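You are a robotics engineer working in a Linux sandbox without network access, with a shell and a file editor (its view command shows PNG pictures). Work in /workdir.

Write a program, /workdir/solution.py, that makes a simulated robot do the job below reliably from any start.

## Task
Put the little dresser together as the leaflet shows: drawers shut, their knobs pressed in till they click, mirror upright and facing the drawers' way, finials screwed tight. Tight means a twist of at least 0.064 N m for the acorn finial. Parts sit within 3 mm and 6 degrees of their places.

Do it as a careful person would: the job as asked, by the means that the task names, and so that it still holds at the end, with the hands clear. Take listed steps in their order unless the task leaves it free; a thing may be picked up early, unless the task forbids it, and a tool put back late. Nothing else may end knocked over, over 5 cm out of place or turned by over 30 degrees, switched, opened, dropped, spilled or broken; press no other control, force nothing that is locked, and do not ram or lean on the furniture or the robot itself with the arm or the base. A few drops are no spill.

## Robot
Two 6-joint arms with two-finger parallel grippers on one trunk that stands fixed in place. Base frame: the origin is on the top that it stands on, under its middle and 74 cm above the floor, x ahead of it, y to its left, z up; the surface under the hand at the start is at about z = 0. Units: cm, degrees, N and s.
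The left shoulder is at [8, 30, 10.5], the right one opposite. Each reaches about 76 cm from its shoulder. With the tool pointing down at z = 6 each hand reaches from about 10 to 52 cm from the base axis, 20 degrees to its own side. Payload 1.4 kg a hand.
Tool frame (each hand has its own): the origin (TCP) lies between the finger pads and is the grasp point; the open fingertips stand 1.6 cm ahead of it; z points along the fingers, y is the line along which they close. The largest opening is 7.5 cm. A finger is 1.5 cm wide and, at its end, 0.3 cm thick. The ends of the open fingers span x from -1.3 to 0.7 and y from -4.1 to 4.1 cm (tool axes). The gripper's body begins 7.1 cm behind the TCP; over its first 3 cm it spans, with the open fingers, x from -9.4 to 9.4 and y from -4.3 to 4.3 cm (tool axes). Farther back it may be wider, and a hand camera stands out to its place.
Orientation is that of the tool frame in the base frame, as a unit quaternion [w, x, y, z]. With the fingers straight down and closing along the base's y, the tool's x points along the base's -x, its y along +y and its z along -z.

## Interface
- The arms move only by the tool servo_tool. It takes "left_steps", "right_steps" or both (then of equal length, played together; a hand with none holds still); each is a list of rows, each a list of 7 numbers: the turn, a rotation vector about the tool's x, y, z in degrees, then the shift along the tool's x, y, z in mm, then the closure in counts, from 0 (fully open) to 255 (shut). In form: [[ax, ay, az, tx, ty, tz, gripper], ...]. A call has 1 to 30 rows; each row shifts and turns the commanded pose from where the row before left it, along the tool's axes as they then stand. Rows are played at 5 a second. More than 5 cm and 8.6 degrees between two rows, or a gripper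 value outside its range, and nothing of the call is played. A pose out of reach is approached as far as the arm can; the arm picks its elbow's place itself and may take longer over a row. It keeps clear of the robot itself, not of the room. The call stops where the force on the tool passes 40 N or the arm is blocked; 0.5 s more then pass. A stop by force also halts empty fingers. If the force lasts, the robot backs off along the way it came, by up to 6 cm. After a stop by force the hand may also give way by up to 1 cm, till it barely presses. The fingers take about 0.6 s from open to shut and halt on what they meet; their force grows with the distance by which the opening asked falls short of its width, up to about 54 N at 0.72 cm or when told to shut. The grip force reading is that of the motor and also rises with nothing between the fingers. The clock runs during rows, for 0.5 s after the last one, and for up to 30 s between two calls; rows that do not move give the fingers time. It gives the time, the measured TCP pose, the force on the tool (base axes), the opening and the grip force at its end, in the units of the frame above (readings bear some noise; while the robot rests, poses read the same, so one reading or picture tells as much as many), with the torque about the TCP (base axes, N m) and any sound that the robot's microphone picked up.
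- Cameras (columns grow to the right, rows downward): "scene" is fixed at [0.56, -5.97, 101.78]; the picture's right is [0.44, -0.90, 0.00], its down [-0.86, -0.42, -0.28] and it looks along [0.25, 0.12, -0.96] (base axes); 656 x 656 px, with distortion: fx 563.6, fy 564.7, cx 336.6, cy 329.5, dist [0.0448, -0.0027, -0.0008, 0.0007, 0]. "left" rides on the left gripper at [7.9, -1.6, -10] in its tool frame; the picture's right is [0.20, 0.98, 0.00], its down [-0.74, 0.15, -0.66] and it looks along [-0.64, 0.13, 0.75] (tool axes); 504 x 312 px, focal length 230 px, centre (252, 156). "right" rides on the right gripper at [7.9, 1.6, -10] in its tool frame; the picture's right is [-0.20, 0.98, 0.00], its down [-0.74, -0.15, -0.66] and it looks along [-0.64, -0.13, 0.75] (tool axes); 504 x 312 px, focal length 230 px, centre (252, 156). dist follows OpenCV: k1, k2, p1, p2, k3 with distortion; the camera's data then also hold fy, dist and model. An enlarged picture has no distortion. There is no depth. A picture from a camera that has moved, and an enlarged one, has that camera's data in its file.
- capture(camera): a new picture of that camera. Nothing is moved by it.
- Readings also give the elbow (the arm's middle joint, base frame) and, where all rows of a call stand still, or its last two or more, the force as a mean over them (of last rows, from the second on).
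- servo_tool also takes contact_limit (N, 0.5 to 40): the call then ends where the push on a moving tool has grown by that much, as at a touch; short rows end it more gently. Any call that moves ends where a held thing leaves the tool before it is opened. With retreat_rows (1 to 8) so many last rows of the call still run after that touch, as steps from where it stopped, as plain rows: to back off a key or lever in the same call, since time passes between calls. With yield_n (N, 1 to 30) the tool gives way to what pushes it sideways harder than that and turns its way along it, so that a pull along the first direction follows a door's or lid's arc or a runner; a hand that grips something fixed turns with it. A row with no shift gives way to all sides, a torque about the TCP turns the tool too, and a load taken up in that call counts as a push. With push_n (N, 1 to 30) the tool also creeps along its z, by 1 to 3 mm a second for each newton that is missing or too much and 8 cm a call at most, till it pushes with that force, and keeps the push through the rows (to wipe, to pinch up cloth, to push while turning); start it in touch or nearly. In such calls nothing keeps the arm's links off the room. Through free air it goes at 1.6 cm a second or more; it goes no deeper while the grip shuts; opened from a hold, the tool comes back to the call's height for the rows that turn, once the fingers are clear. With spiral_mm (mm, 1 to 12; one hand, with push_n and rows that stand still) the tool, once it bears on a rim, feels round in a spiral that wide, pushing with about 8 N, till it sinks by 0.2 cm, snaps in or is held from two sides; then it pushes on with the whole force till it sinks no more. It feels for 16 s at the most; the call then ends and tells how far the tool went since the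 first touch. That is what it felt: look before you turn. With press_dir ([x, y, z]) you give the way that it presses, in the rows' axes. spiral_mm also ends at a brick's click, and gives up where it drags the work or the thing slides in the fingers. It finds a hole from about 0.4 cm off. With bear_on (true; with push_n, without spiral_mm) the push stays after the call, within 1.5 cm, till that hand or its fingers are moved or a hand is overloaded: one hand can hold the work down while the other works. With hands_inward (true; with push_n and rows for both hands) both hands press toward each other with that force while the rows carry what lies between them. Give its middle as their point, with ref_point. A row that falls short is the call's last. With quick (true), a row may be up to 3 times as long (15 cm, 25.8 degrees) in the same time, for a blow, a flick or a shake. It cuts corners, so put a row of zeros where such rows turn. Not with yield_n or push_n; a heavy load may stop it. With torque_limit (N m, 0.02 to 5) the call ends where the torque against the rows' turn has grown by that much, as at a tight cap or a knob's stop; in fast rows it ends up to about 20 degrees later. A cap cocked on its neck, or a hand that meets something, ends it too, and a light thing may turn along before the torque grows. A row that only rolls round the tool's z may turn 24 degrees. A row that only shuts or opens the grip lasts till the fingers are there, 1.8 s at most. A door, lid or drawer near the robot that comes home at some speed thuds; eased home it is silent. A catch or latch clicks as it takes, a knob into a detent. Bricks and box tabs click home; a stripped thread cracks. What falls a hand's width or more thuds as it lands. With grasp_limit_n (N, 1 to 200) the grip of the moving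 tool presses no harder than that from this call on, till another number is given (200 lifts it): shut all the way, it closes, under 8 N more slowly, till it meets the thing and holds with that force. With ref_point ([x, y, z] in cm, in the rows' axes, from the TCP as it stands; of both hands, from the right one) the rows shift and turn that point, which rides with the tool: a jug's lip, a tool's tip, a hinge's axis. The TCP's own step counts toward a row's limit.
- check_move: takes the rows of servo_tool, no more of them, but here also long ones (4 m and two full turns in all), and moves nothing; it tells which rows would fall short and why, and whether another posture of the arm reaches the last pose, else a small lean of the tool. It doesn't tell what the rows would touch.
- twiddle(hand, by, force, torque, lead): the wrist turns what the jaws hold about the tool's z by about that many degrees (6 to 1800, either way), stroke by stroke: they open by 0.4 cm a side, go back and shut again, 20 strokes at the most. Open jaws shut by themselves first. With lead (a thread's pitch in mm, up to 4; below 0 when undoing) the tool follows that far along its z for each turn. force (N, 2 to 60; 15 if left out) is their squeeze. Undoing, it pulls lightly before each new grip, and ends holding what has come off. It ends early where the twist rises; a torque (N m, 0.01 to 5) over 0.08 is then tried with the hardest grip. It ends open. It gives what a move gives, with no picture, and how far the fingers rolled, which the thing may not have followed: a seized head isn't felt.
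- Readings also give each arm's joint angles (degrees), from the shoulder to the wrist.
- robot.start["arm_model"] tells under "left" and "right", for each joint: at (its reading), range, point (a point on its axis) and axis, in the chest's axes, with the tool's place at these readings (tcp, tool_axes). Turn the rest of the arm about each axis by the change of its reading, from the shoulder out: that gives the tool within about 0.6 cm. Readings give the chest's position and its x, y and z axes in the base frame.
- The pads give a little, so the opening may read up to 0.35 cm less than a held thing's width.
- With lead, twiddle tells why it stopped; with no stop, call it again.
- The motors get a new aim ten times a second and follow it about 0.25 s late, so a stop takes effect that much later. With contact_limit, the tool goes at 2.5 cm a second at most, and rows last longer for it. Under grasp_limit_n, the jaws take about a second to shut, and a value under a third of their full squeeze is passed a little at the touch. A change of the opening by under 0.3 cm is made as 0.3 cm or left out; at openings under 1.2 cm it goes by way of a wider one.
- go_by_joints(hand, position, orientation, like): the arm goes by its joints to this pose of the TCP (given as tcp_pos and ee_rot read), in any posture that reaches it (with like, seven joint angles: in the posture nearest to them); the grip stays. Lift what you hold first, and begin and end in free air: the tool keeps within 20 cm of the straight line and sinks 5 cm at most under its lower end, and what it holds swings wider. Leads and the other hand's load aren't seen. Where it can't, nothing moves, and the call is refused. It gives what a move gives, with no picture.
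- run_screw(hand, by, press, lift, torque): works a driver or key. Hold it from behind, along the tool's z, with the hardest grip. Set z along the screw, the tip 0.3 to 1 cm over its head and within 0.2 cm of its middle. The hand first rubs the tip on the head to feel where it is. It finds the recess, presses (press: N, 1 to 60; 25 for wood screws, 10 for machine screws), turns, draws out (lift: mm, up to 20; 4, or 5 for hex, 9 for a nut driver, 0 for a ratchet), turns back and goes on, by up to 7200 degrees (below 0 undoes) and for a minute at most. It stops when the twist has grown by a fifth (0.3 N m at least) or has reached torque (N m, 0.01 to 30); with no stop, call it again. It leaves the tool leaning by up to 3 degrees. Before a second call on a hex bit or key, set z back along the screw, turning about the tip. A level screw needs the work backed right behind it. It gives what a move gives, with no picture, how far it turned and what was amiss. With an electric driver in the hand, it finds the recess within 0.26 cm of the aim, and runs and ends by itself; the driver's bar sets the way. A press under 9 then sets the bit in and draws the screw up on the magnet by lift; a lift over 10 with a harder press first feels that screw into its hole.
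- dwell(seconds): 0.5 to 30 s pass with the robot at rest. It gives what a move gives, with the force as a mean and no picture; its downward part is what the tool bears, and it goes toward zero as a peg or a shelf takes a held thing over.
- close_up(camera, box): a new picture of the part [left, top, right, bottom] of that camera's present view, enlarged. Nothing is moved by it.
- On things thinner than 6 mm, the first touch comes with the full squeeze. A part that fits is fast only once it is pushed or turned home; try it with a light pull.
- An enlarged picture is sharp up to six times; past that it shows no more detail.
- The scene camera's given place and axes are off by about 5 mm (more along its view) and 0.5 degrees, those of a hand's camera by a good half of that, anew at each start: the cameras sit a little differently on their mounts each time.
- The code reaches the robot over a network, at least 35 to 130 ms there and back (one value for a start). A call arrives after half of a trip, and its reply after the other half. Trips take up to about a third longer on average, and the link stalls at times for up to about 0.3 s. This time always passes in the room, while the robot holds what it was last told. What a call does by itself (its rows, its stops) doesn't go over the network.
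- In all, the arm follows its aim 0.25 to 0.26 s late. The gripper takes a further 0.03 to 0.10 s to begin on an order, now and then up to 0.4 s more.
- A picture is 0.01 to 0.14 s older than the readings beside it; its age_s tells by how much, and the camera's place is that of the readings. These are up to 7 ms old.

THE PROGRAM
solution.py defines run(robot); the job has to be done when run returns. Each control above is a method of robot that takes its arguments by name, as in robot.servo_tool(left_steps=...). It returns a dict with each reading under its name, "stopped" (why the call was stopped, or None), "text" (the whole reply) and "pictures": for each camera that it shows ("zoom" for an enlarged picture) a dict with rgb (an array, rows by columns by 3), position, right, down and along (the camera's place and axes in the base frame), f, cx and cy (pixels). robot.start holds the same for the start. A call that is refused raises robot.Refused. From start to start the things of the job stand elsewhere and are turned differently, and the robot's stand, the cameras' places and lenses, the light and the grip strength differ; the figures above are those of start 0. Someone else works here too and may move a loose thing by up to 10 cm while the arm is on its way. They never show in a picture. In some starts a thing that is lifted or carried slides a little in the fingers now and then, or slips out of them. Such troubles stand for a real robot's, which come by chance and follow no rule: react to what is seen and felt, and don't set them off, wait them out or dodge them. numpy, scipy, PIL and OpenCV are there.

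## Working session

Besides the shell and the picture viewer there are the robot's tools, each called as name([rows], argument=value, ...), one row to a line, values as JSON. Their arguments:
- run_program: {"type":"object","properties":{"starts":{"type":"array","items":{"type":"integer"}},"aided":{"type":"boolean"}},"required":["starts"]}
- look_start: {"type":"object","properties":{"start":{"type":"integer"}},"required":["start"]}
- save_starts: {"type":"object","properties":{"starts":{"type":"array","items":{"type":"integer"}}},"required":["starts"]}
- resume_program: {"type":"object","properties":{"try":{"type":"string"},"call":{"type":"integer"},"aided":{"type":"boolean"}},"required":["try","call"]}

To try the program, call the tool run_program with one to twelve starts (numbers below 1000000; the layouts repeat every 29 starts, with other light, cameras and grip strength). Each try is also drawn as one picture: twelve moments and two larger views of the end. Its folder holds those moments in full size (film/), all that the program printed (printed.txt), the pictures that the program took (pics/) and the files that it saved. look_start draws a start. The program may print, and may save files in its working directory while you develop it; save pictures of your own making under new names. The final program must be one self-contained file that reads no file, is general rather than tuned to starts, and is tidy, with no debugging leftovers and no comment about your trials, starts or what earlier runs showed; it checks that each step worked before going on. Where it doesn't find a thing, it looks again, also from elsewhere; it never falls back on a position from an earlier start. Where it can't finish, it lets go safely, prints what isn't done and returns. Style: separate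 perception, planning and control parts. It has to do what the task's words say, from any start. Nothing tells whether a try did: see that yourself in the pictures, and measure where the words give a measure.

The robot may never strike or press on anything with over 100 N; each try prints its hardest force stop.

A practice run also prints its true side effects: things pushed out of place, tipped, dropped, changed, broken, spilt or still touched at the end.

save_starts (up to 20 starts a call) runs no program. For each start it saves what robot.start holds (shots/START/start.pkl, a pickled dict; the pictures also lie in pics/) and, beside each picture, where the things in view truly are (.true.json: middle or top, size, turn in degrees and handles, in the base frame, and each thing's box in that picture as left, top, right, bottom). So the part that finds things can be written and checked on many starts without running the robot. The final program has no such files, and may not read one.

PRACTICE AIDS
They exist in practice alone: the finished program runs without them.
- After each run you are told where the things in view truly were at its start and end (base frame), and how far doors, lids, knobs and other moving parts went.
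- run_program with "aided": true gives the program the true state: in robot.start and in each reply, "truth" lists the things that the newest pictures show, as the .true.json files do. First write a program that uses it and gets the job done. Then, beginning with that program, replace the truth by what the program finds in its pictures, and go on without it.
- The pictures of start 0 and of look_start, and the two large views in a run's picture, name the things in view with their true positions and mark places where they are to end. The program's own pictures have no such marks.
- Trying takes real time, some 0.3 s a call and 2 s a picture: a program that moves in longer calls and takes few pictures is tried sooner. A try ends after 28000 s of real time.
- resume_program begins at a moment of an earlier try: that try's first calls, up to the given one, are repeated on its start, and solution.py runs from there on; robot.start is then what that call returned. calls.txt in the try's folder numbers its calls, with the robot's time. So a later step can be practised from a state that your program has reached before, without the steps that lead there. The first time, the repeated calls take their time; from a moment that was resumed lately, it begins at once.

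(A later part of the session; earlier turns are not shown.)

```bash
cd /workdir && cat src/55_skills.py; cat dev/harness.py; cat dev/build.py; cat dev/mock.py
```

```text
class Worker:
    """Moves that need both the eyes and the hands: going, looking, taking and putting in."""

    def __init__(self, robot):
        self.link = Link(robot)
        self.bench = Bench(self.link)
        self.planner = Planner(self.bench)

    def travel(self, hand, goal, insist=True):
        """Goes round everything to a posture. If need be, the other arm makes way."""
        self.unbrace(hand)
        for margin, yielding in ((1.5, False), (1.5, True), (0.8, False)):
            if yielding and not (insist and not hand.other.load and self.rest(hand.other)):
                continue
            way = self.planner.room(hand).path(hand.posture, goal, margin)
            if way is not None:
                return hand.follow(way[1:], 0.8)
        raise Trouble(f'the {hand.side} arm found no free way')

    def rest(self, hand):
        """Draws an arm back over its own base. Tells whether it had to move."""
        self.unbrace(hand)
        if np.abs(hand.posture - REST).max() < 5:
            return False
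        self.travel(hand, REST, insist=False)
        return True

    def make_way(self, hand, tools):
        """Sends the other arm to rest unless it is well clear of where a hand is to work."""
        joints = hand.kinematics.solve(np.array(tools))
        if bead_gaps(np.concatenate(hand.body.spheres(joints, hand.gap)[:3], 1), hand.other.bulk()).min() < 4:
            self.rest(hand.other)

    def watch(self, hand, points, **wishes):
        """Takes a hand's camera to where it sees some points. Tells whether there is such a place."""
        goal = self.planner.vantage(hand, points, **wishes)
        if goal is not None and np.abs(goal - hand.posture).max() > 0.2:
            self.travel(hand, goal, insist=False)
        return goal is not None

    def look(self, hands, subjects, points=None, wide=True, doubt=1.0):
        """Measures some parts in new pictures. Tells whether all of them were seen."""
        views = [self.bench.view(hand) for hand in hands if wide]
        views += [view for view in (self.bench.close_view(hand, points) for hand in hands if points is not None) if view]
        for part in subjects:
            part.loosen(doubt)
        return bool(views) and len(self.bench.measure(views, subjects)) == len(subjects)

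    def take(self, part, choice, force=30):
        """Closes a hand on a part, looking at it on the way in."""
        hand, grip = choice.hand, choice.grip
        part.place(choice.start)
        planned = part.pose
        self.make_way(hand, [planned @ grip.tool])
        hand.set_gap(grip.width + self.planner.SPARE)
        back = self.planner.room(hand).way_out(hand.kinematics.solve(planned @ grip.tool), 1.6, 3.5)
        if back is None:
            raise Trouble(f'there is no way to the {part.name}')
        self.travel(hand, hand.reach(pose(back) @ planned @ grip.tool))
        for first in (True, False):
            near = apply(part.pose, grip.point + 2.2 * np.array(list(itertools.product((-1, 1), repeat=3))))
            if not self.look([hand], [part], near if not first or part.kind.turned else None, first, 1.0 if first else 0.4):
                part.known = False
                raise Trouble(f'the {part.name} is not where it was')
            if first:
                hand.glide(pose(unit(back) * max(norm(back) - 1.6, 1.9)) @ part.pose @ grip.tool)
        hand.settle(part.pose @ grip.tool, tolerance=0.2, tries=2)
        hand.set_gap(0, force)
        if not -0.55 < hand.gap - grip.width < 0.3:
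            self.let_go(hand, grip.width)
            raise Trouble(f'the fingers missed the {part.name}')
        held = inverse(hand.pose) @ part.pose
        axis, point = held[:3, :3] @ grip.axis, apply(held, grip.point)
        held = shift(y=-point[1]) @ turn_about(point, np.cross(axis, EY), angle_between(axis, EY)) @ held
        part.ride(hand.node, hand.pose @ held, ((0.2, 0.08, 0.2), (1.5, 3.0, 1.5)), inverse(held))
        hand.load = part

    def let_go(self, hand, width=None):
        """Opens the fingers a little and draws them off whatever they held."""
        part, hand.load = hand.load, None
        if part and part.parent is hand.node:
            part.lay(self.bench.resting(part))
        hand.relax()
        hand.set_gap(min((width or hand.gap + 0.2) + self.planner.SPARE, OPEN))
        back = self.planner.room(hand).way_out(hand.posture, 1.6, 2.0)
        hand.glide(pose(3 * EZ if back is None else back) @ hand.pose, pace=0.4)

    def move(self, part, choice):
        """Takes a part and sets it down elsewhere."""
        if choice is None:
            raise Trouble(f'the {part.name} cannot be brought into reach')
        hand = choice.hand
        self.take(part, choice)
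        hand.glide(shift(z=3.2) @ hand.pose, pace=0.3)
        self.make_way(hand, [choice.end @ inverse(part.local)])
        self.travel(hand, hand.reach(shift(z=2.5) @ choice.end @ inverse(part.local)))
        if not self.look([hand], [part], part.corners):
            raise Trouble(f'the {part.name} has left the hand')
        hand.settle(shift(z=0.5) @ choice.end @ inverse(part.local), tolerance=0.12)
        hand.glide(shift(z=-0.05) @ choice.end @ inverse(part.local), pace=0.08, free=False)
        part.lay(choice.end)
        self.let_go(hand)

    def fetch(self, seat, hands, hover, until, liking=None, grip=30):
        """Takes a part and carries it to its line, hover short of the seat, in a grip that lets it go in as far as until."""
        part = seat.part
        ends = [seat.pose(hover), seat.pose(until)]
        choice = self.planner.choose(part, ends, hands, liking=liking)
        if choice is None:
            self.move(part, self.planner.station(part, ends, hands))
            choice = self.planner.choose(part, ends, hands, liking=liking)
        if choice is None:
            raise Trouble(f'no grip suits the {part.name}')
        hand = choice.hand
        seat.local = seat.local @ inverse(seat.pose(until)) @ choice.end
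        self.take(part, choice, grip)
        hand.glide(shift(z=3.2) @ hand.pose, pace=0.3)
        self.make_way(hand, [self.tool_for(seat, short) for short in (hover, until)])
        self.travel(hand, hand.reach(self.tool_for(seat, hover)))
        return hand

    @staticmethod
    def tool_for(seat, short):
        return seat.pose(short) @ inverse(seat.part.local)

    @staticmethod
    def swept(hand, tools, gap):
        """Spheres that fill an arm at some poses of its tool."""
        joints = hand.kinematics.solve(np.array(tools))
        return np.concatenate(hand.body.spheres(joints, gap)[:3], 1)[:, ::2].reshape(-1, 4)

    def watch_entry(self, hand, seat, until, toward):
        """Brings the other hand's camera to where it sees the part enter, from another side."""
        ahead = self.swept(hand, [self.tool_for(seat, until)], hand.gap + 1.5)
        self.watch(hand.other, seat.landmarks(), spheres=ahead, across=seat.entry - hand.camera.pose[:3, 3], toward=toward)

    def brace(self, hand, seat, spheres, force):
        """Holds the chest down behind a seat with a hand's shut fingers."""
        self.unbrace(hand)
        if hand.gap > 0.2:
            hand.set_gap(0, 15)
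        goal = self.planner.brace(hand, seat, spheres)
        if goal is None:
            raise Trouble('there is no room to hold the chest down')
        local = inverse(self.bench.chest.pose) @ hand.kinematics.forward(goal)
        self.travel(hand, hand.reach(shift(z=2.0) @ self.bench.chest.pose @ local), insist=False)
        self.look([hand], [self.bench.chest])
        hand.bracing = self.bench.chest.pose @ local
        hand.glide(hand.bracing, pace=0.12, free=False)
        hand.press(hand.bracing, -force * EZ, apply(hand.bracing, FINGERTIP))

    @staticmethod
    def unbrace(hand):
        if hand.bracing is not None:
            hand.bracing = None
            hand.relax()
            hand.glide(shift(z=2.0) @ hand.pose, pace=0.3)

    def check(self, seat, first=False):
        """Measures a part against its seat with both hands' cameras."""
        subjects = [seat.part] + [node for node in seat.base.chain() if node is not self.bench.board]
        if not self.look(self.link.hands, subjects, seat.landmarks(1.2), first, 1.0 if first else 0.5):
            raise Trouble(f'the {seat.part.name} or its seat is not where it was')

    def line_up(self, hand, seat, short, tolerance=0.1):
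        """Brings a held part onto its line."""
        for _ in range(3):
            hand.settle(self.tool_for(seat, short), apply(seat.pose(short), seat.mouth), tolerance, 3)
            self.check(seat)
            if norm(seat.aside()) < 1.3 * tolerance and abs(seat.short() - short) < 0.25 and seat.slant() < 2:
                break

    def enter(self, hand, seat, force):
        """Lets a held part find its opening, with a light push that sways more and more."""
        self.check(seat, first=True)
        for _ in range(5):
            self.line_up(hand, seat, seat.depth + 0.35)
            hand.glide(self.tool_for(seat, seat.depth - 0.2), pace=0.06, free=False)
            for index, sway in enumerate((0.15, 0.35, 0.6)):
                hand.press(self.tool_for(seat, seat.depth - seat.catch - 0.2), force * seat.way_in, seat.entry, sway, 14, min(index, 1))
                if seat.short() < seat.depth - seat.catch - 0.1:
                    break
            self.check(seat)
            hand.relax()
            if seat.short() < seat.depth - seat.catch:
                return
        raise Trouble(f'the {seat.part.name} would not go in')

    def leave(self, hand, seat):
        """Lets go of a part in its seat."""
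        seat.part.ride(seat.base, seat.pose(max(seat.short(), 0)), seat.play, pose(seat.mouth))
        self.let_go(hand)


# ---------------------------------------------------------------- development harness
import pickle, io, base64, time, traceback, zlib
np.set_printoptions(precision=2, suppress=True, linewidth=200)
KINDS = {k.name: k for k in (BOARD, CHEST, DRAWER, KNOB, RAIL, POST, MIRROR, FINIAL)}
DEV = dict(calls=0, pics=0, t=0.0, n=0, log=open('log.txt', 'w') if 'OFFLINE' not in globals() else None, cpu=time.process_time())
CLASSES = {c.__name__: c for c in list(globals().values()) if isinstance(c, type) and c.__module__ == Job.__module__}

def log(*a, show=False):
    s = '[%d %.0fs] ' % (DEV['calls'], DEV['t']) + ' '.join(str(x) for x in a)
    if DEV['log']: DEV['log'].write(s + '\n'); DEV['log'].flush()
    if show or DEV.get('verbose'): print(s)

def dumps(obj, job):
    ids = {id(job.link.robot): ('robot',), id(job.bench.start): ('start',)}
    for n, k in KINDS.items(): ids[id(k)] = ('kind', n); ids[id(k.shape)] = ('shape', n)
    for n, c in CLASSES.items(): ids[id(c)] = ('class', n)
    for h in job.link.hands: ids[id(h.node.shape)] = ('fingers', h.gap)
    class P(pickle.Pickler):
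        def persistent_id(self, o): return ids.get(id(o))
    f = io.BytesIO(); P(f).dump(obj); return f.getvalue()

def loads(data, robot, start):
    class U(pickle.Unpickler):
        def persistent_load(self, p):
            return {'robot': lambda: robot, 'start': lambda: start, 'kind': lambda: KINDS[p[1]], 'shape': lambda: KINDS[p[1]].shape,
                    'class': lambda: CLASSES[p[1]], 'fingers': lambda: finger_shape(p[1])}[p[0]]()
    return U(io.BytesIO(data)).load()

View.__getstate__ = lambda self: {k: v for k, v in self.__dict__.items() if k not in ('rgb', 'looks')}
def around(cls, name):
    def deco(f):
        old = getattr(cls, name); setattr(cls, name, lambda self, *a, **k: f(old, self, *a, **k))
    return deco

@around(View, '__init__')
def _(old, self, picture, *a, **k):
    old(self, picture, *a, **k); self.meta = {k: v for k, v in picture.items() if k != 'rgb'}

@around(Link, 'call')
def _(old, self, name, **k):
    r = old(self, name, **k); DEV['calls'] += 1; DEV['t'] = r.get('t', DEV['t'])
    if name in ('capture', 'close_up'):
        DEV['pics'] += 1; key = k['camera'] if name == 'capture' else 'zoom'
        r['pictures'][key]['file'] = '%03d_%s' % (DEV['calls'], key)
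        cv2.imwrite('p%s.png' % r['pictures'][key]['file'], np.ascontiguousarray(r['pictures'][key]['rgb'][..., ::-1]), [cv2.IMWRITE_PNG_COMPRESSION, 1])
    else:
        DEV['reply'] = r
        extra = [l for l in str(r.get('text', '')).split('\n') if not l.startswith(('left_', 'right_', 't:', 'chest '))]
        extra = [l for l in extra if l.strip() and 'joints allow a turn' not in l]
        if extra or r.get('stopped'): log('REPLY', extra, r.get('stopped'), [a for a in r if not a.startswith(('left', 'right', 'chest')) and a not in ('t', 'text', 'stopped', 'pictures')])
    if r.get('truth'): DEV['truth'] = r['truth']
    return r

@around(Bench, 'measure')
def _(old, self, views, subjects=()):
    job = DEV['job']
    if DEV['log'] and DEV.get('dump', True):
        DEV['n'] += 1; open('m%04d.pkl' % DEV['calls'], 'wb').write(dumps((job, views, list(subjects)), job))
    before = [n.pose for n in list(subjects) + [h.node for h in self.link.hands]]; t = time.process_time()
    r = old(self, views, subjects); fit = self.last_fit
    log('  measure', len(views), ' '.join('%s ev %.2f/%d mv %.2f/%.1f' % (p.name, *fit.evidence(p), *distance(b, p.pose)) + ('' if p in r else ' ABSENT') for p, b in zip(subjects, before)),
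        'hands', ' '.join('%.2f/%.1f' % distance(b, h.pose) for b, h in zip(before[-2:], self.link.hands)), 'cpu %.1f' % (time.process_time() - t))
    return r

@around(Hand, 'rows')
def _(old, self, postures):
    slack = self.kinematics.slack(np.atleast_2d(postures))
    if slack.min() < 2.5: log('  near limit', self.side, np.atleast_2d(postures)[slack.argmin()].round(1))
    return old(self, postures)

@around(Hand, '_aim_anew')
def _(old, self):
    b = self.push
    try: old(self)
    finally: log('  AIM ANEW', self.side, b, '->', self.push)

@around(Hand, 'glide')
def _(old, self, *tools, **k):
    q = self.posture; old(self, *tools, **k); goal = self.kinematics.solve(tools[-1])
    log('  glide', self.side, 'want', goal - q, 'left', goal - self.posture, 'err', tools[-1][:3, 3] - self.pose[:3, 3])

@around(Hand, 'press')
def _(old, self, tool, force, point, *a, **k):
    local = apply(inverse(self.pose), point); old(self, tool, force, point, *a, **k)
    log('  press', self.side, force.round(1), a, 'moved', apply(self.pose, local) - point, 'turned', np.degrees(rotvec(self.pose @ inverse(tool))).round(1))

@around(Hand, 'set_gap')
def _(old, self, gap, force=None):
    old(self, gap, force); log('  gap', self.side, gap, force, '->', self.gap, DEV['reply'].get(self.side + '_grasp_force'))

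@around(Worker, 'travel')
def _(old, self, hand, goal, *a, **k):
    t = time.process_time(); old(self, hand, goal, *a, **k)
    log(' travel', hand.side, 'to', hand.pose[:3, 3], 'q', goal.round(0), 'left', goal - hand.posture, 'cpu %.1f' % (time.process_time() - t))

@around(Worker, 'take')
def _(old, self, part, choice, *a, **k):
    tool = choice.start @ choice.grip.tool
    log('take', part.name, choice.hand.side, 'z', tool[:3, 2], 'x', tool[:3, 0], 'depth', apply(inverse(choice.grip.tool), choice.grip.point)[2].round(2), 'score %.2f' % choice.score)
    return old(self, part, choice, *a, **k)

@around(Worker, 'check')
def _(old, self, seat, *a, **k):
    try: return old(self, seat, *a, **k)
    finally: log(' check', seat.part.name, 'in %.2f' % (seat.depth - seat.short()), 'aside', seat.base.pose[:3, :3].T @ seat.aside(), 'turn', np.degrees(difference(seat.pose(), seat.part.pose)[3:]).round(1))

def run(robot):
    if globals().get('RESUME'):
        job, first, DEV['t'], start = loads(zlib.decompress(base64.b64decode(RESUME)), robot, None)
        job.bench.start = {k: dict(v, rgb=np.zeros(v['shape'], np.uint8)) for k, v in start.items()}
        DEV['calls'] = RESUME_CALL
    else:
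        job, first = Job(robot), 0
    DEV['job'] = job
    start = {k: dict({a: b for a, b in v.items() if a != 'rgb'}, shape=v['rgb'].shape) for k, v in job.bench.start.items()}
    for k, v in job.bench.start.items(): v['file'] = '000_' + k
    wall = time.time()
    for index, (name, step) in list(enumerate(job.steps()))[first:]:
        if DEV['log']: open('state_%s_%d.pkl' % (name, DEV['calls']), 'wb').write(dumps((job, index, DEV['t'], start), job))
        log('==', name)
        try: job.attempt(name, step) if hasattr(job, 'attempt') else step()
        except Exception as e:
            log('FAILED', name, repr(e), show=True); log(traceback.format_exc(), show=not isinstance(e, Trouble)); break
        if name == globals().get('LAST'):
            if DEV['log']: open('state_end_%d.pkl' % DEV['calls'], 'wb').write(dumps((job, index + 1, DEV['t'], start), job))
            break
    log('end pics', DEV['pics'], 'cpu %.0f' % (time.process_time() - DEV['cpu']), 'wall %.0f' % (time.time() - wall), show=True)
import sys,glob,base64,zlib,re
# usage: build.py final | [last=STEP] [resume=runs/X/state_name_call.pkl] [extra.py ...]
t=''.join(open(f).read() for f in sorted(glob.glob('/workdir/src/*.py')))
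if 'final' not in sys.argv:
    t+=open('/workdir/dev/harness.py').read()
    for a in sys.argv[1:]:
        if a.startswith('last='): t+='\nLAST=%r\n'%a[5:]
        elif a.startswith('resume='):
            f=glob.glob(a[7:]+'*')[0]; c=int(re.findall(r'(\d+)\.pkl',f)[0]); print(f,'call',c)
            t+='\nRESUME=%r\nRESUME_CALL=%d\n'%(base64.b64encode(zlib.compress(open(f,'rb').read())).decode(),c)
        else: t+='\n'+open(a).read()
open('/workdir/solution.py','w').write(t.rstrip('\n')+'\n'); compile(t,'solution.py','exec')
from lib import *
# belief is truth: checks planning only
class Mock:
    class Refused(Exception): pass
    def __init__(s,st): s.start=pickle.load(open(f'/workdir/shots/{st}/start.pkl','rb')); s.t=0
    def servo_tool(s,**k):
        r={'stopped':None}; job=DEV['job']; n=0
        for h in job.link.hands:
            rows=k.get(h.side+'_steps')
            if rows:
                n=len(rows); assert n<=30
                for row in rows:
                    assert norm(row[:3])<=8.6 and norm(row[3:6])<=50,row
                    s.cmd[h]=displaced(s.cmd[h],np.r_[np.array(row[3:6])/10,np.radians(row[:3])])
                q=h.kinematics.solve(s.cmd[h]); a=np.zeros(7); a[JOINTS]=q*h.kinematics.signs+SQUARE
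                r[h.side+'_joint angles']=a; g=7.5*(1-rows[-1][6]/255)
                r[h.side+'_finger_gap']=max(g,s.width.get(h,0)-0.1)
                if g>s.width.get(h,0)+0.3 and h.gap<g-0.3: s.width[h]=0
        s.t+=n*0.2+0.6; r['t']=s.t; r.update(left_force=0,right_force=0,text=''); job.link.sounds.append('click'); return r
Hand.bending=lambda self,*a: np.zeros(6)
Leads.lead=lambda self,w: 0*self.values[:,1]*w
Worker.look=lambda self,hands,subjects,*a,**k: DEV.__setitem__('pics',DEV['pics']+len(hands)) or True
_take=Worker.take
def take(self,part,choice,*a,**k):
    R=self.link.robot; sg=Hand.set_gap
    def set_gap(h,gap,force=None):
        if gap==0: R.width[h]=choice.grip.width
        sg(h,gap,force)
    Hand.set_gap=set_gap
    try: return _take(self,part,choice,*a,**k)
    finally: Hand.set_gap=sg
Worker.take=take
def survey(self):
    B=self.bench; T=things(DEV['st']); R=self.link.robot
    R.cmd={h:h.command.copy() for h in self.link.hands}; R.width={}
    B.board.lay(truepose([t for t in T if 'board' in t['name']][0])); B.chest.lay(truepose([t for t in T if 'chest' in t['name']][0]))
    for part,(_,home,cm,dg) in zip(B.kit,KIT): part.ride(B.board,B.board.pose@home,(cm,dg))
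    for f,t in zip(B.finials,[t for t in T if 'finial' in t['name']]): f.lay(truepose(t)); f.lay(B.resting(f))
Job.survey=survey
if __name__=='__main__':
    DEV['verbose']='-v' in sys.argv
    for a in sys.argv[1:]:
        if a.endswith('.py'): exec(open(a).read())
    for st in [int(a) for a in sys.argv[1:] if a.isdigit()] or range(20):
        DEV.update(st=st,calls=0,pics=0,t=0,cpu=time.process_time()); print(st,end=' '); run(Mock(st))
```

```bash
cd /workdir; for s in 0 5 13; do echo == $s; grep -v 'glide\|measure' runs/018_start$s/log.txt | cut -c1-220 | tail -45; done
```

```text
== 0

Traceback (most recent call last):
  File "solution.py", line 2188, in run
    try: job.attempt(name, step) if hasattr(job, 'attempt') else step()
                                                                 ~~~~^^
  File "solution.py", line 2064, in <lambda>
    return [('survey', self.survey), ('chest', self.set_chest), ('drawer0', lambda: self.put_drawer(0)),
                                                                                    ~~~~~~~~~~~~~~~^^^
  File "solution.py", line 2017, in put_drawer
    self.shut_drawer(hand, seat)
    ~~~~~~~~~~~~~~~~^^^^^^^^^^^^
  File "solution.py", line 2027, in shut_drawer
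    self.travel(hand, hand.reach(self.shutting(seat, seat.short() + 1.6)))
    ~~~~~~~~~~~^^^^^^^^^^^^^^^^^^^^^^^^^^^^^^^^^^^^^^^^^^^^^^^^^^^^^^^^^^^
  File "solution.py", line 2099, in <lambda>
    old = getattr(cls, name); setattr(cls, name, lambda self, *a, **k: f(old, self, *a, **k))
                                                                       ~^^^^^^^^^^^^^^^^^^^^
  File "solution.py", line 2160, in _
    t = time.process_time(); old(self, hand, goal, *a, **k)
                             ~~~^^^^^^^^^^^^^^^^^^^^^^^^^^^
  File "solution.py", line 1790, in travel
    return hand.follow(way[1:], 0.8)
           ~~~~~~~~~~~^^^^^^^^^^^^^^
  File "solution.py", line 1709, in follow
    self._aim_anew()
    ~~~~~~~~~~~~~~^^
  File "solution.py", line 2099, in <lambda>
    old = getattr(cls, name); setattr(cls, name, lambda self, *a, **k: f(old, self, *a, **k))
                                                                       ~^^^^^^^^^^^^^^^^^^^^
  File "solution.py", line 2141, in _
    try: old(self)
         ~~~^^^^^^
  File "solution.py", line 1719, in _aim_anew
    self.link.call('go_by_joints', hand=self.side, position=self.command[:3, 3].tolist(), orientation=orientation.tolist())
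    ~~~~~~~~~~~~~~^^^^^^^^^^^^^^^^^^^^^^^^^^^^^^^^^^^^^^^^^^^^^^^^^^^^^^^^^^^^^^^^^^^^^^^^^^^^^^^^^^^^^^^^^^^^^^^^^^^^^^^^^
  File "solution.py", line 2099, in <lambda>
    old = getattr(cls, name); setattr(cls, name, lambda self, *a, **k: f(old, self, *a, **k))
                                                                       ~^^^^^^^^^^^^^^^^^^^^
  File "solution.py", line 2108, in _
    r = old(self, name, **k); DEV['calls'] += 1; DEV['t'] = r.get('t', DEV['t'])
  File "solution.py", line 1564, in call
    raise Trouble(f'{name} was refused: {refusal}') from refusal
<run_path>.Trouble: go_by_joints was refused: it found no way there; nothing moved

[81 152s] end pics 26 cpu 18 wall 305
== 5
[14 31s]   gap left 2.9 None -> 2.89 0.1
[15 35s]  travel left to [23.13 20.62  8.58] q [-38. -10.  33. -22.  -1. -54.] left [ 0.5   0.41  0.06  0.21  0.11 -0.37] cpu 0.0
[20 41s]   gap left 0 30 -> 1.46 31.1
[22 48s]  travel left to [16.24 -4.38  6.16] q [-76.  30.  -7. -23.  -0. -16.] left [-0.4   1.64 -0.61  0.3   0.16  0.56] cpu 0.1
[23 54s]   gap right 0 15 -> 0.0 0.1
[23 54s]   near limit right [ 34.1  24.5 -21.3  -2.4   2.  -77.7]
[24 60s]  travel right to [33.44 -5.3  11.81] q [ 35.  23. -11. -12.  -0. -82.] left [ 0.01  0.72 -0.73  0.38  0.03  0.17] cpu 0.1
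[27 65s]   press right [ -0.  -0. -14.] () moved [ 0.05 -0.01  0.09] turned [ 0.3 -0.3  0. ]
[31 65s]  check drawer in -1.90 aside [-0.14  0.    0.45] turn [ 0.1 -1.  -0. ]
[35 69s]  check drawer in -0.42 aside [ 0.1   0.   -0.07] turn [-0.1  0.1 -0.2]
[37 75s]   press left [ 1.5 -0.1  0. ] (0.15, 14, 0) moved [ 1.19 -0.12  0.03] turned [-0.1 -0.5  0.3]
[39 75s]  check drawer in 1.44 aside [ 0.03  0.   -0.01] turn [0.6 0.  0.3]
[44 81s]  check drawer in 6.61 aside [ 0.09  0.   -0.06] turn [-0.1  0.6 -0. ]
[46 85s]   gap left 3.0599999999999996 None -> 3.06 0.1
[48 88s]   AIM ANEW left [-0.43 -1.88  1.12  0.   -1.07  0.17] -> [-0.33 -1.48  0.62  0.   -0.87  0.  ]
[51 91s]   gap left 0 15 -> 1.48 10.2
[53 103s] Traceback (most recent call last):
  File "solution.py", line 2188, in run
    try: job.attempt(name, step) if hasattr(job, 'attempt') else step()
                                                                 ~~~~^^
  File "solution.py", line 2064, in <lambda>
    return [('survey', self.survey), ('chest', self.set_chest), ('drawer0', lambda: self.put_drawer(0)),
                                                                                    ~~~~~~~~~~~~~~~^^^
  File "solution.py", line 2017, in put_drawer
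    self.shut_drawer(hand, seat)
    ~~~~~~~~~~~~~~~~^^^^^^^^^^^^
  File "solution.py", line 2027, in shut_drawer
    self.travel(hand, hand.reach(self.shutting(seat, seat.short() + 1.6)))
    ~~~~~~~~~~~^^^^^^^^^^^^^^^^^^^^^^^^^^^^^^^^^^^^^^^^^^^^^^^^^^^^^^^^^^^
  File "solution.py", line 2099, in <lambda>
    old = getattr(cls, name); setattr(cls, name, lambda self, *a, **k: f(old, self, *a, **k))
                                                                       ~^^^^^^^^^^^^^^^^^^^^
  File "solution.py", line 2160, in _
    t = time.process_time(); old(self, hand, goal, *a, **k)
                             ~~~^^^^^^^^^^^^^^^^^^^^^^^^^^^
  File "solution.py", line 1790, in travel
    return hand.follow(way[1:], 0.8)
           ~~~~~~~~~~~^^^^^^^^^^^^^^
  File "solution.py", line 1707, in follow
    self.link.play({self: np.vstack([commands, commands[-1]])})
    ~~~~~~~~~~~~~~^^^^^^^^^^^^^^^^^^^^^^^^^^^^^^^^^^^^^^^^^^^^^
  File "solution.py", line 1588, in play
    raise Trouble('a move was stopped: ' + str(reply['stopped']))

[53 103s] end pics 18 cpu 16 wall 223
== 13
[92 175s]  check drawer in -1.54 aside [ 0.23 -0.    0.04] turn [ 0.1 -0.1 -2. ]
[97 180s]  check drawer in -0.45 aside [-0.1  -0.   -0.05] turn [-0.2  0.3 -0.2]
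[99 186s]   press left [ 1.5 -0.1 -0. ] (0.15, 14, 0) moved [ 0.03  0.05 -0.19] turned [0.3 2.2 0.9]
[100 189s]   press left [ 1.5 -0.1 -0. ] (0.35, 14, 1) moved [-0.03 -0.05 -0.24] turned [-0.3  2.   0.4]
[101 193s]   press left [ 1.5 -0.1 -0. ] (0.6, 14, 1) moved [-0.    0.12 -0.04] turned [0.4 2.2 0.5]
[103 193s]  check drawer in -0.05 aside [-0.43 -0.   -0.57] turn [-1.7  0.3  0.6]
[109 198s]  check drawer in -0.47 aside [ 0.13 -0.   -0.03] turn [-0.2 -0.1 -0.1]
[111 204s]   press left [ 1.5 -0.1 -0. ] (0.15, 14, 0) moved [ 0.94 -0.28  0.01] turned [-0.2 -0.8 -0.2]
[113 204s]  check drawer in 1.37 aside [ 0.06 -0.    0.08] turn [ 0.8 -0.1  0. ]
[118 210s]  check drawer in 6.48 aside [ 0.43 -0.   -0.02] turn [-0.4 -0.6 -0.3]
[120 212s]   gap left 3.07 None -> 3.15 0.1
[124 217s]   gap left 0 15 -> 0.0 4.0
[126 225s]   AIM ANEW left [ 0.    0.    0.98 -1.17  0.19  0.  ] -> [ 0.    0.    0.48 -0.47  0.19  0.  ]
[126 225s]  travel left to [20.72 12.55  5.9 ] q [-74. -24.  55. -51.  47.  64.] left [-0.36 -0.9   0.5  -0.52  0.2  -0.51] cpu 0.1
[128 233s]   press left [ 3.  -0.1 -0. ] () moved [ 0.1  -0.13 -0.04] turned [-0.9 -1.4 -0.4]
[134 236s]  check drawer in 9.57 aside [0.03 0.   0.07] turn [0. 0. 0.]
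[135 239s]   near limit right [ 41.7  57.2 -63.2  -3.9  19.2 -85.4]
[137 242s]   AIM ANEW right [ 0.   -2.42  1.25 -0.38  0.    0.  ] -> [ 0.   -2.32  1.05 -0.18  0.    0.  ]
[137 242s] == knob0
[137 242s] take knob left z [ 0.5  -0.01 -0.87] x [-0.87  0.01 -0.5 ] depth 1.05 score 4.00
[138 244s]   gap left 3.4 None -> 3.4 0.1
[140 252s]  travel left to [28.22 37.79  6.51] q [ 23. -24.  50. -54. -12. -21.] left [ 0.16  0.42  0.42 -0.88 -1.09 -0.4 ] cpu 0.1
[142 252s] FAILED knob0 Trouble('the knob is not where it was')
[142 252s] Traceback (most recent call last):
  File "solution.py", line 2188, in run
    try: job.attempt(name, step) if hasattr(job, 'attempt') else step()
                                                                 ~~~~^^
  File "solution.py", line 2065, in <lambda>
    ('drawer1', lambda: self.put_drawer(1)), ('knob0', lambda: self.put_knob(0)), ('knob1', lambda: self.put_knob(1))]
                                                               ~~~~~~~~~~~~~^^^
  File "solution.py", line 2041, in put_knob
    hand = self.fetch(seat, [self.link.left], seat.depth + 2.0, 0, liking=lambda tool: 2 * tool[:3, 2] @ seat.way_in, grip=54)
  File "solution.py", line 1889, in fetch
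    self.take(part, choice, grip)
    ~~~~~~~~~^^^^^^^^^^^^^^^^^^^^
  File "solution.py", line 2099, in <lambda>
    old = getattr(cls, name); setattr(cls, name, lambda self, *a, **k: f(old, self, *a, **k))
                                                                       ~^^^^^^^^^^^^^^^^^^^^
  File "solution.py", line 2167, in _
    return old(self, part, choice, *a, **k)
  File "solution.py", line 1837, in take
    raise Trouble(f'the {part.name} is not where it was')
<run_path>.Trouble: the knob is not where it was

[142 252s] end pics 48 cpu 20 wall 462
```

```bash
cd /workdir && for s in 0 5; do echo == $s; grep -v '^ \|^Trace' runs/018_start$s/log.txt | cut -c1-200 | tail -42; done; ls runs/018_start5 | tr '\n' ' '
```

```text
== 0
[41 85s]   press left [ 1.5 -0.  -0. ] (0.35, 14, 1) moved [-0.05  0.02 -0.15] turned [0.5 1.7 0.4]
[42 88s]   press left [ 1.5 -0.  -0. ] (0.6, 14, 1) moved [ 0.05  0.08 -0.15] turned [0.7 1.8 0.3]
[44 88s]   measure 2 drawer ev 0.89/524 mv 0.13/0.7 chest ev 0.91/295 mv 0.08/0.3 hands 0.11/0.2 0.05/0.1 cpu 0.3
[44 88s]  check drawer in -0.03 aside [-0.26  0.   -0.54] turn [-2.2  1.2  0.6]
[47 92s]   AIM ANEW left [-0.1  -1.41  0.31 -0.34  0.    0.  ] -> [-0.1  -1.41  0.31 -0.24  0.    0.  ]
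[47 92s]   glide left want [-1.48 -1.65  1.89 -2.01  1.77  0.97] left [-0.1  -1.54  0.33 -0.25 -0.19 -0.12] err [-0.08 -0.11  0.67]
[48 94s]   glide left want [-0.1  -1.54  0.33 -0.25 -0.19 -0.12] left [-0.1  -0.34 -0.19  0.16  0.11  0.08] err [-0.02 -0.07  0.26]
[49 95s]   glide left want [-0.1  -0.34 -0.19  0.16  0.11  0.08] left [-0.11 -0.12  0.01 -0.14 -0.09  0.08] err [-0.07 -0.09  0.05]
[51 95s]   measure 2 drawer ev 0.89/588 mv 0.16/0.4 chest ev 0.89/314 mv 0.02/0.1 hands 0.17/0.3 0.06/0.1 cpu 0.2
[51 95s]  check drawer in -0.17 aside [-0.18  0.   -0.19] turn [-0.1  0.4  0.5]
[52 97s]   glide left want [-0.37 -0.38  0.08 -0.08  0.03 -0.08] left [ 0.07 -0.17  0.08  0.01  0.03 -0.08] err [0.04 0.04 0.06]
[54 97s]   measure 2 drawer ev 0.87/640 mv 0.03/0.2 chest ev 0.90/321 mv 0.02/0.1 hands 0.03/0.1 0.03/0.0 cpu 0.2
[54 97s]  check drawer in -0.36 aside [ 0.    0.   -0.06] turn [0.1 0.1 0.1]
[55 99s]   glide left want [ 0.89  0.21 -0.47  0.17 -0.1  -0.94] left [ 0.15  0.13 -0.18 -0.03  0.1   0.01] err [ 0.14 -0.05 -0.01]
[56 102s]   press left [ 1.5 -0.   0. ] (0.15, 14, 0) moved [0.72 0.04 0.02] turned [-0.4  0.6 -0.1]
[57 106s]   press left [ 1.5 -0.   0. ] (0.35, 14, 1) moved [ 0.38 -0.14  0.08] turned [-0.4 -0.5 -0. ]
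[59 106s]   measure 2 drawer ev 0.89/464 mv 0.08/0.6 chest ev 0.90/311 mv 0.01/0.0 hands 0.08/0.2 0.05/0.1 cpu 0.3
[59 106s]  check drawer in 1.21 aside [-0.02  0.    0.07] turn [ 0.1 -0.   0.1]
[61 110s]   glide left want [ 3.41  2.04 -2.65  0.7  -0.05 -3.56] left [ 0.18  0.93 -0.87  0.04  1.13  0.03] err [ 0.53 -0.16 -0.16]
[62 113s]   press left [ 1.5 -0.   0. ] (0.3, 14) moved [ 0.44 -0.12  0.08] turned [-0.6  0.2 -0. ]
[64 116s]   glide left want [ 4.05  3.31 -4.52  1.5   0.35 -3.95] left [ 0.35  0.9  -0.85 -0.05  0.86  0.21] err [ 0.55 -0.12 -0.18]
[65 120s]   press left [ 1.5 -0.   0. ] (0.3, 14) moved [ 0.38 -0.14 -0.01] turned [-0.7  0.4 -0. ]
[68 121s]   measure 2 drawer ev 0.87/186 mv 0.15/0.8 chest ev 0.86/249 mv 0.00/0.1 hands 0.15/0.4 0.00/0.0 cpu 0.3
[68 121s]  check drawer in 6.38 aside [0.01 0.   0.03] turn [-0.3  0.  -0.1]
[70 124s]   gap left 3.05 None -> 3.05 0.0
[71 126s]   glide left want [ -2.55 -10.8    4.37   6.42   0.04   2.55] left [-0.22  0.4  -0.01  0.13  0.15 -0.08] err [-0.08  0.01 -0.19]
[73 126s]   measure 2 drawer ev 0.78/313 mv 0.71/1.1 chest ev 0.89/355 mv 0.01/0.0 hands 0.08/0.2 0.00/0.0 cpu 0.3
[74 130s]   gap left 0 15 -> 0.0 41.7
[76 133s]   glide right want [-0.   -0.23 -4.23  4.46  0.    0.  ] left [ 0.06 -0.14 -0.03 -0.26 -0.08 -0.01] err [0.08 0.08 0.09]
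[79 144s]   AIM ANEW right [-0.18  0.    0.04  0.   -0.07  1.04] -> [ 0.    0.    0.    0.   -0.07  0.74]
[79 144s]  travel right to [ 27.31 -29.93  19.62] q [  0. -28.  22. -24.   0.   0.] left [ 0.02  1.14 -0.16 -0.03 -0.08  0.8 ] cpu 0.1
[81 152s] REPLY ["left hand out of reach, approached as far as the arm can: row 1 (row 1: the arm would meet the robot's body; short by 0.7 cm and 0.0 degrees)"] None []
[81 152s]   AIM ANEW left [-0.76  1.67  0.16  0.    0.51  1.85] -> [-0.76  1.67  0.16  0.    0.51  1.85]
[81 152s] FAILED drawer0 Trouble('go_by_joints was refused: it found no way there; nothing moved')
[81 152s] Traceback (most recent call last):
Refused: it found no way there; nothing moved

The above exception was the direct cause of the following exception:

<run_path>.Trouble: go_by_joints was refused: it found no way there; nothing moved

[81 152s] end pics 26 cpu 18 wall 305
== 5
[13 29s] == drawer0
[13 29s] take drawer left z [-0.03  0.   -1.  ] x [0.03 1.   0.  ] depth 0.3 score 3.85
[14 31s]   gap left 2.9 None -> 2.89 0.1
[15 35s]  travel left to [23.13 20.62  8.58] q [-38. -10.  33. -22.  -1. -54.] left [ 0.5   0.41  0.06  0.21  0.11 -0.37] cpu 0.0
[16 35s]   measure 1 drawer ev 0.83/320 mv 0.07/0.3 hands 0.38/0.3 0.00/0.0 cpu 0.1
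[17 37s]   glide left want [ 0.67  1.93  3.31 -4.29 -0.12 -0.47] left [-0.03 -0.01  0.11 -0.15  0.08 -0.06] err [ 0.02  0.   -0.04]
[18 37s]   measure 1 drawer ev 0.79/320 mv 0.01/0.2 hands 0.03/0.3 0.00/0.0 cpu 0.1
[19 39s]   glide left want [-0.01  2.33  5.07 -7.13  0.05 -0.13] left [-0.38  0.07 -0.13  0.19  0.17  0.4 ] err [-0.07 -0.07  0.05]
[20 41s]   gap left 0 30 -> 1.46 31.1
[21 43s]   glide left want [ 0.   -2.21 -5.73  7.93 -0.   -0.  ] left [ 0.16 -0.13  0.07 -0.4  -0.12 -0.03] err [ 0.12 -0.06 -0.02]
[22 48s]  travel left to [16.24 -4.38  6.16] q [-76.  30.  -7. -23.  -0. -16.] left [-0.4   1.64 -0.61  0.3   0.16  0.56] cpu 0.1
[23 54s]   gap right 0 15 -> 0.0 0.1
[23 54s]   near limit right [ 34.1  24.5 -21.3  -2.4   2.  -77.7]
[24 60s]  travel right to [33.44 -5.3  11.81] q [ 35.  23. -11. -12.  -0. -82.] left [ 0.01  0.72 -0.73  0.38  0.03  0.17] cpu 0.1
[25 60s]   measure 1 chest ev 0.94/171 mv 0.06/0.3 hands 0.00/0.0 0.65/0.8 cpu 0.1
[26 62s]   glide right want [-0.95  0.38  3.66 -3.24  0.75  0.9 ] left [-0.02  0.1   0.07  0.11 -0.37 -0.13] err [ 0.01 -0.13 -0.12]
[27 65s]   press right [ -0.  -0. -14.] () moved [ 0.05 -0.01  0.09] turned [ 0.3 -0.3  0. ]
[31 65s]   measure 4 drawer ev 0.84/1082 mv 0.50/0.3 chest ev 0.87/726 mv 0.06/0.2 hands 0.53/0.5 0.30/0.2 cpu 0.7
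[31 65s]  check drawer in -1.90 aside [-0.14  0.    0.45] turn [ 0.1 -1.  -0. ]
[32 68s]   glide left want [ 2.    2.52 -2.67  1.14  0.15 -1.96] left [-0.04 -0.32 -0.11  0.26 -0.15 -0.15] err [-0.06  0.    0.24]
[33 69s]   glide left want [-0.04 -0.32 -0.11  0.26 -0.15 -0.15] left [-0.04 -0.23  0.3  -0.26  0.14  0.16] err [-0.    0.02  0.01]
[35 69s]   measure 2 drawer ev 0.83/586 mv 0.08/0.2 chest ev 0.89/338 mv 0.02/0.1 hands 0.08/0.1 0.02/0.0 cpu 0.3
[35 69s]  check drawer in -0.42 aside [ 0.1   0.   -0.07] turn [-0.1  0.1 -0.2]
[36 72s]   glide left want [ 0.84  0.19 -0.42  0.13  0.1  -0.67] left [-0.09 -0.51  0.8  -0.79  0.09 -0.07] err [-0.03  0.   -0.04]
[37 75s]   press left [ 1.5 -0.1  0. ] (0.15, 14, 0) moved [ 1.19 -0.12  0.03] turned [-0.1 -0.5  0.3]
[39 75s]   measure 2 drawer ev 0.86/462 mv 0.07/0.2 chest ev 0.89/312 mv 0.01/0.1 hands 0.08/0.1 0.05/0.1 cpu 0.3
[39 75s]  check drawer in 1.44 aside [ 0.03  0.   -0.01] turn [0.6 0.  0.3]
[41 79s]   glide left want [ 2.89  1.91 -3.28  1.5  -0.51 -3.33] left [ 0.08 -0.08  0.19 -0.22  0.17 -0.42] err [ 0.13  0.03 -0.03]
[42 81s]   glide left want [ 3.74  3.14 -4.99  1.77  0.18 -4.08] left [-0.1  -0.39  0.69 -0.64 -0.16  0.1 ] err [-0.11 -0.04 -0.05]
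[44 81s]   measure 2 drawer ev 0.79/261 mv 0.19/0.2 chest ev 0.84/265 mv 0.03/0.0 hands 0.18/0.1 0.00/0.0 cpu 0.3
[44 81s]  check drawer in 6.61 aside [ 0.09  0.   -0.06] turn [-0.1  0.6 -0. ]
[46 85s]   gap left 3.0599999999999996 None -> 3.06 0.1
[48 88s]   AIM ANEW left [-0.43 -1.88  1.12  0.   -1.07  0.17] -> [-0.33 -1.48  0.62  0.   -0.87  0.  ]
[48 88s]   glide left want [-6.31 -4.59  7.36 -2.8  -0.01  6.31] left [-0.33 -1.6   0.66  0.12 -1.69 -0.03] err [-0.73 -0.03  0.71]
[50 88s]   measure 2 drawer ev 0.00/0 mv 0.06/0.2 ABSENT chest ev 0.88/360 mv 0.04/0.2 hands 0.21/0.3 0.01/0.0 cpu 0.5
[51 91s]   gap left 0 15 -> 1.48 10.2
[53 103s] REPLY ['stopped in row 10 (left hand): the held thing left the tool; the commanded pose is now the measured one'] stopped in row 10 (left hand): the held thing left the tool; the commanded p
[53 103s] FAILED drawer0 Trouble('a move was stopped: stopped in row 10 (left hand): the held thing left the tool; the commanded pose is now the measured one')
[53 103s] Traceback (most recent call last):
<run_path>.Trouble: a move was stopped: stopped in row 10 (left hand): the held thing left the tool; the commanded pose is now the measured one

[53 103s] end pics 18 cpu 16 wall 223
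calls.txt film film.png log.txt m0000.pkl m0003.pkl m0005.pkl m0013.pkl m0016.pkl m0018.pkl m0025.pkl m0031.pkl m0035.pkl m0039.pkl m0044.pkl m0050.pkl p003_left.png p005_zoom.png p013_left.png p016_left.png p018_zoom.png p025_right.png p028_left.png p029_right.png p030_zoom.png p031_zoom.png p034_zoom.png p035_zoom.png p038_zoom.png p039_zoom.png p043_zoom.png p044_zoom.png p049_left.png p050_right.png pics printed.txt solution.py state_chest_0.pkl state_drawer0_13.pkl state_survey_0.pkl 
```

```bash
cd /workdir && cat dev/mont.py dev/ov.py dev/lib.py | head -120; python3 dev/mont.py 2 1.4 runs/018_start5/p044_zoom.png runs/018_start5/p043_zoom.png runs/018_start5/p049_left.png runs/018_start5/p050_right.png
```

```text
import sys
from PIL import Image, ImageDraw
def mont(files,cols,out='/workdir/dev/m.png',scale=1.0,label=True):
    ims=[Image.open(f).convert('RGB') if isinstance(f,str) else Image.fromarray(f) for f in files]
    ims=[i.resize((int(i.width*scale),int(i.height*scale)),Image.LANCZOS) if scale!=1 else i for i in ims]
    w=max(i.width for i in ims); h=max(i.height for i in ims)
    W=Image.new('RGB',(w*cols,h*((len(ims)+cols-1)//cols)))
    for k,i in enumerate(ims):
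        if label and isinstance(files[k],str): ImageDraw.Draw(i).text((2,2),files[k].split('/')[-1][:-4],fill=(255,255,0))
        W.paste(i,((k%cols)*w,(k//cols)*h))
    W.save(out)
if __name__=='__main__':
    mont(sys.argv[3:],int(sys.argv[1]),scale=float(sys.argv[2]))
from lib import *
# ov.py RUN CALL[,CALL..] [up] [cols] [raw]
DEV['verbose']=True
ims=[]; up=float(sys.argv[3]) if len(sys.argv)>3 else 1
for c in sys.argv[2].split(','):
    job,views,subs=load_measure(sys.argv[1],int(c)); B=job.bench
    B.measure(views,subs)
    for v in views:
        im=cv2.resize(v.rgb,None,fx=up,fy=up,interpolation=cv2.INTER_CUBIC)
        if 'raw' not in sys.argv: im=draw(v,B.known(),B.scene(),up,im)
        cv2.putText(im,v.meta['file'],(3,12),0,0.45,(0,255,255)); ims.append(im)
mont(ims,int(sys.argv[4]) if len(sys.argv)>4 else 2,'/workdir/dev/m.png')
import sys,pickle,json,time,os,glob
sys.path.insert(0,'/workdir/dev')
for _f in sorted(glob.glob('/workdir/src/*.py')): exec(compile(open(_f).read(),_f,'exec'))
OFFLINE=True
exec(compile(open('/workdir/dev/harness.py').read(),'/workdir/dev/harness.py','exec'))
from mont import mont
np.set_printoptions(precision=2,suppress=True,linewidth=200)
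def campose(p):
    R=Rotation.from_matrix(np.c_[p['right'],p['down'],p['along']]).as_matrix(); return pose(p['position'],R)
def draw(view,nodes,scene,up=1,im=None):
    im=cv2.resize(view.rgb,None,fx=up,fy=up,interpolation=cv2.INTER_CUBIC) if im is None else im
    for n in nodes:
        o=Outline(view,n,scene,spacing=6/up,most=3000)
        if len(o.points)==0: continue
        for u in o.in_picture()[0]:
            x,y=np.round((u+0.5)*up-0.5).astype(int); im[y,x]=(255,255,0) if im[y,x].mean()<150 else (255,0,0)
    return im
MAKE={'little teal chest':'chest','little drawer':'drawer','scalloped rail':'rail','mirror post':'post','arched mirror':'mirror','brass drawer knob':'knob','acorn finial':'finial','dresser project board':'board'}
def truepose(t):
    k=MAKE[t['name']]; c=np.array(t['centre'],float); F=flat(*c,t['yaw'])
    if k=='board': return F@shift(z=-1.4)
    if k=='chest': return F@shift(z=-4.3)
    if k=='drawer': return F@turn(EX,-1.8)@shift(y=-4.3)
    if k=='rail': return F@shift(z=-1.75)
    if k=='post': return F@shift(-0.5,0,-7.75)
    if k=='mirror': return F@shift(z=-7.2)
    if k=='knob': return F@turn(EX,-90)@shift(z=0.7)
    if k=='finial': return F@turn(EX,t['tilt'])@shift(z=-1.7)
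def things(start):
    out=[]
    for c in ('scene','left','right'):
        for t in json.load(open(f'/workdir/shots/{start}/pics/000_{c}.true.json'))['things']:
            if t['name'] in MAKE and not any(t['centre']==o['centre'] and t['name']==o['name'] for o in out): out.append(t)
    return out
def why(room,q):
    arm,gr,fi,tools=room.body.spheres(np.atleast_2d(q),room.gap)
    for nm,s in (('arm',arm[:,3:]),('gripper',gr),('fingers',fi)):
        g=[round(float(box_gaps(s,[o])[0]),1) for o in room.obstacles]; print(nm,g,'other',bead_gaps(s,room.others).round(1),'self',bead_gaps(s,arm[:,:9]).round(1))
from PIL import Image
def load_measure(run,call):
    run=run if '/' in run else '/workdir/runs/'+run
    job,views,subjects=loads(open(f'{run}/m{call:04d}.pkl','rb').read(),None,None); DEV['job']=job
    for v in views:
        m=dict(v.meta); m['rgb']=np.array(Image.open(f"{run}/pics/{m['file']}.png" if m['file'].startswith('000') else f"{run}/p{m['file']}.png").convert('RGB')); size=v.size
        View.__init__(v,m,v.camera,v.screens); v.meta=m
    return job,views,subjects
```

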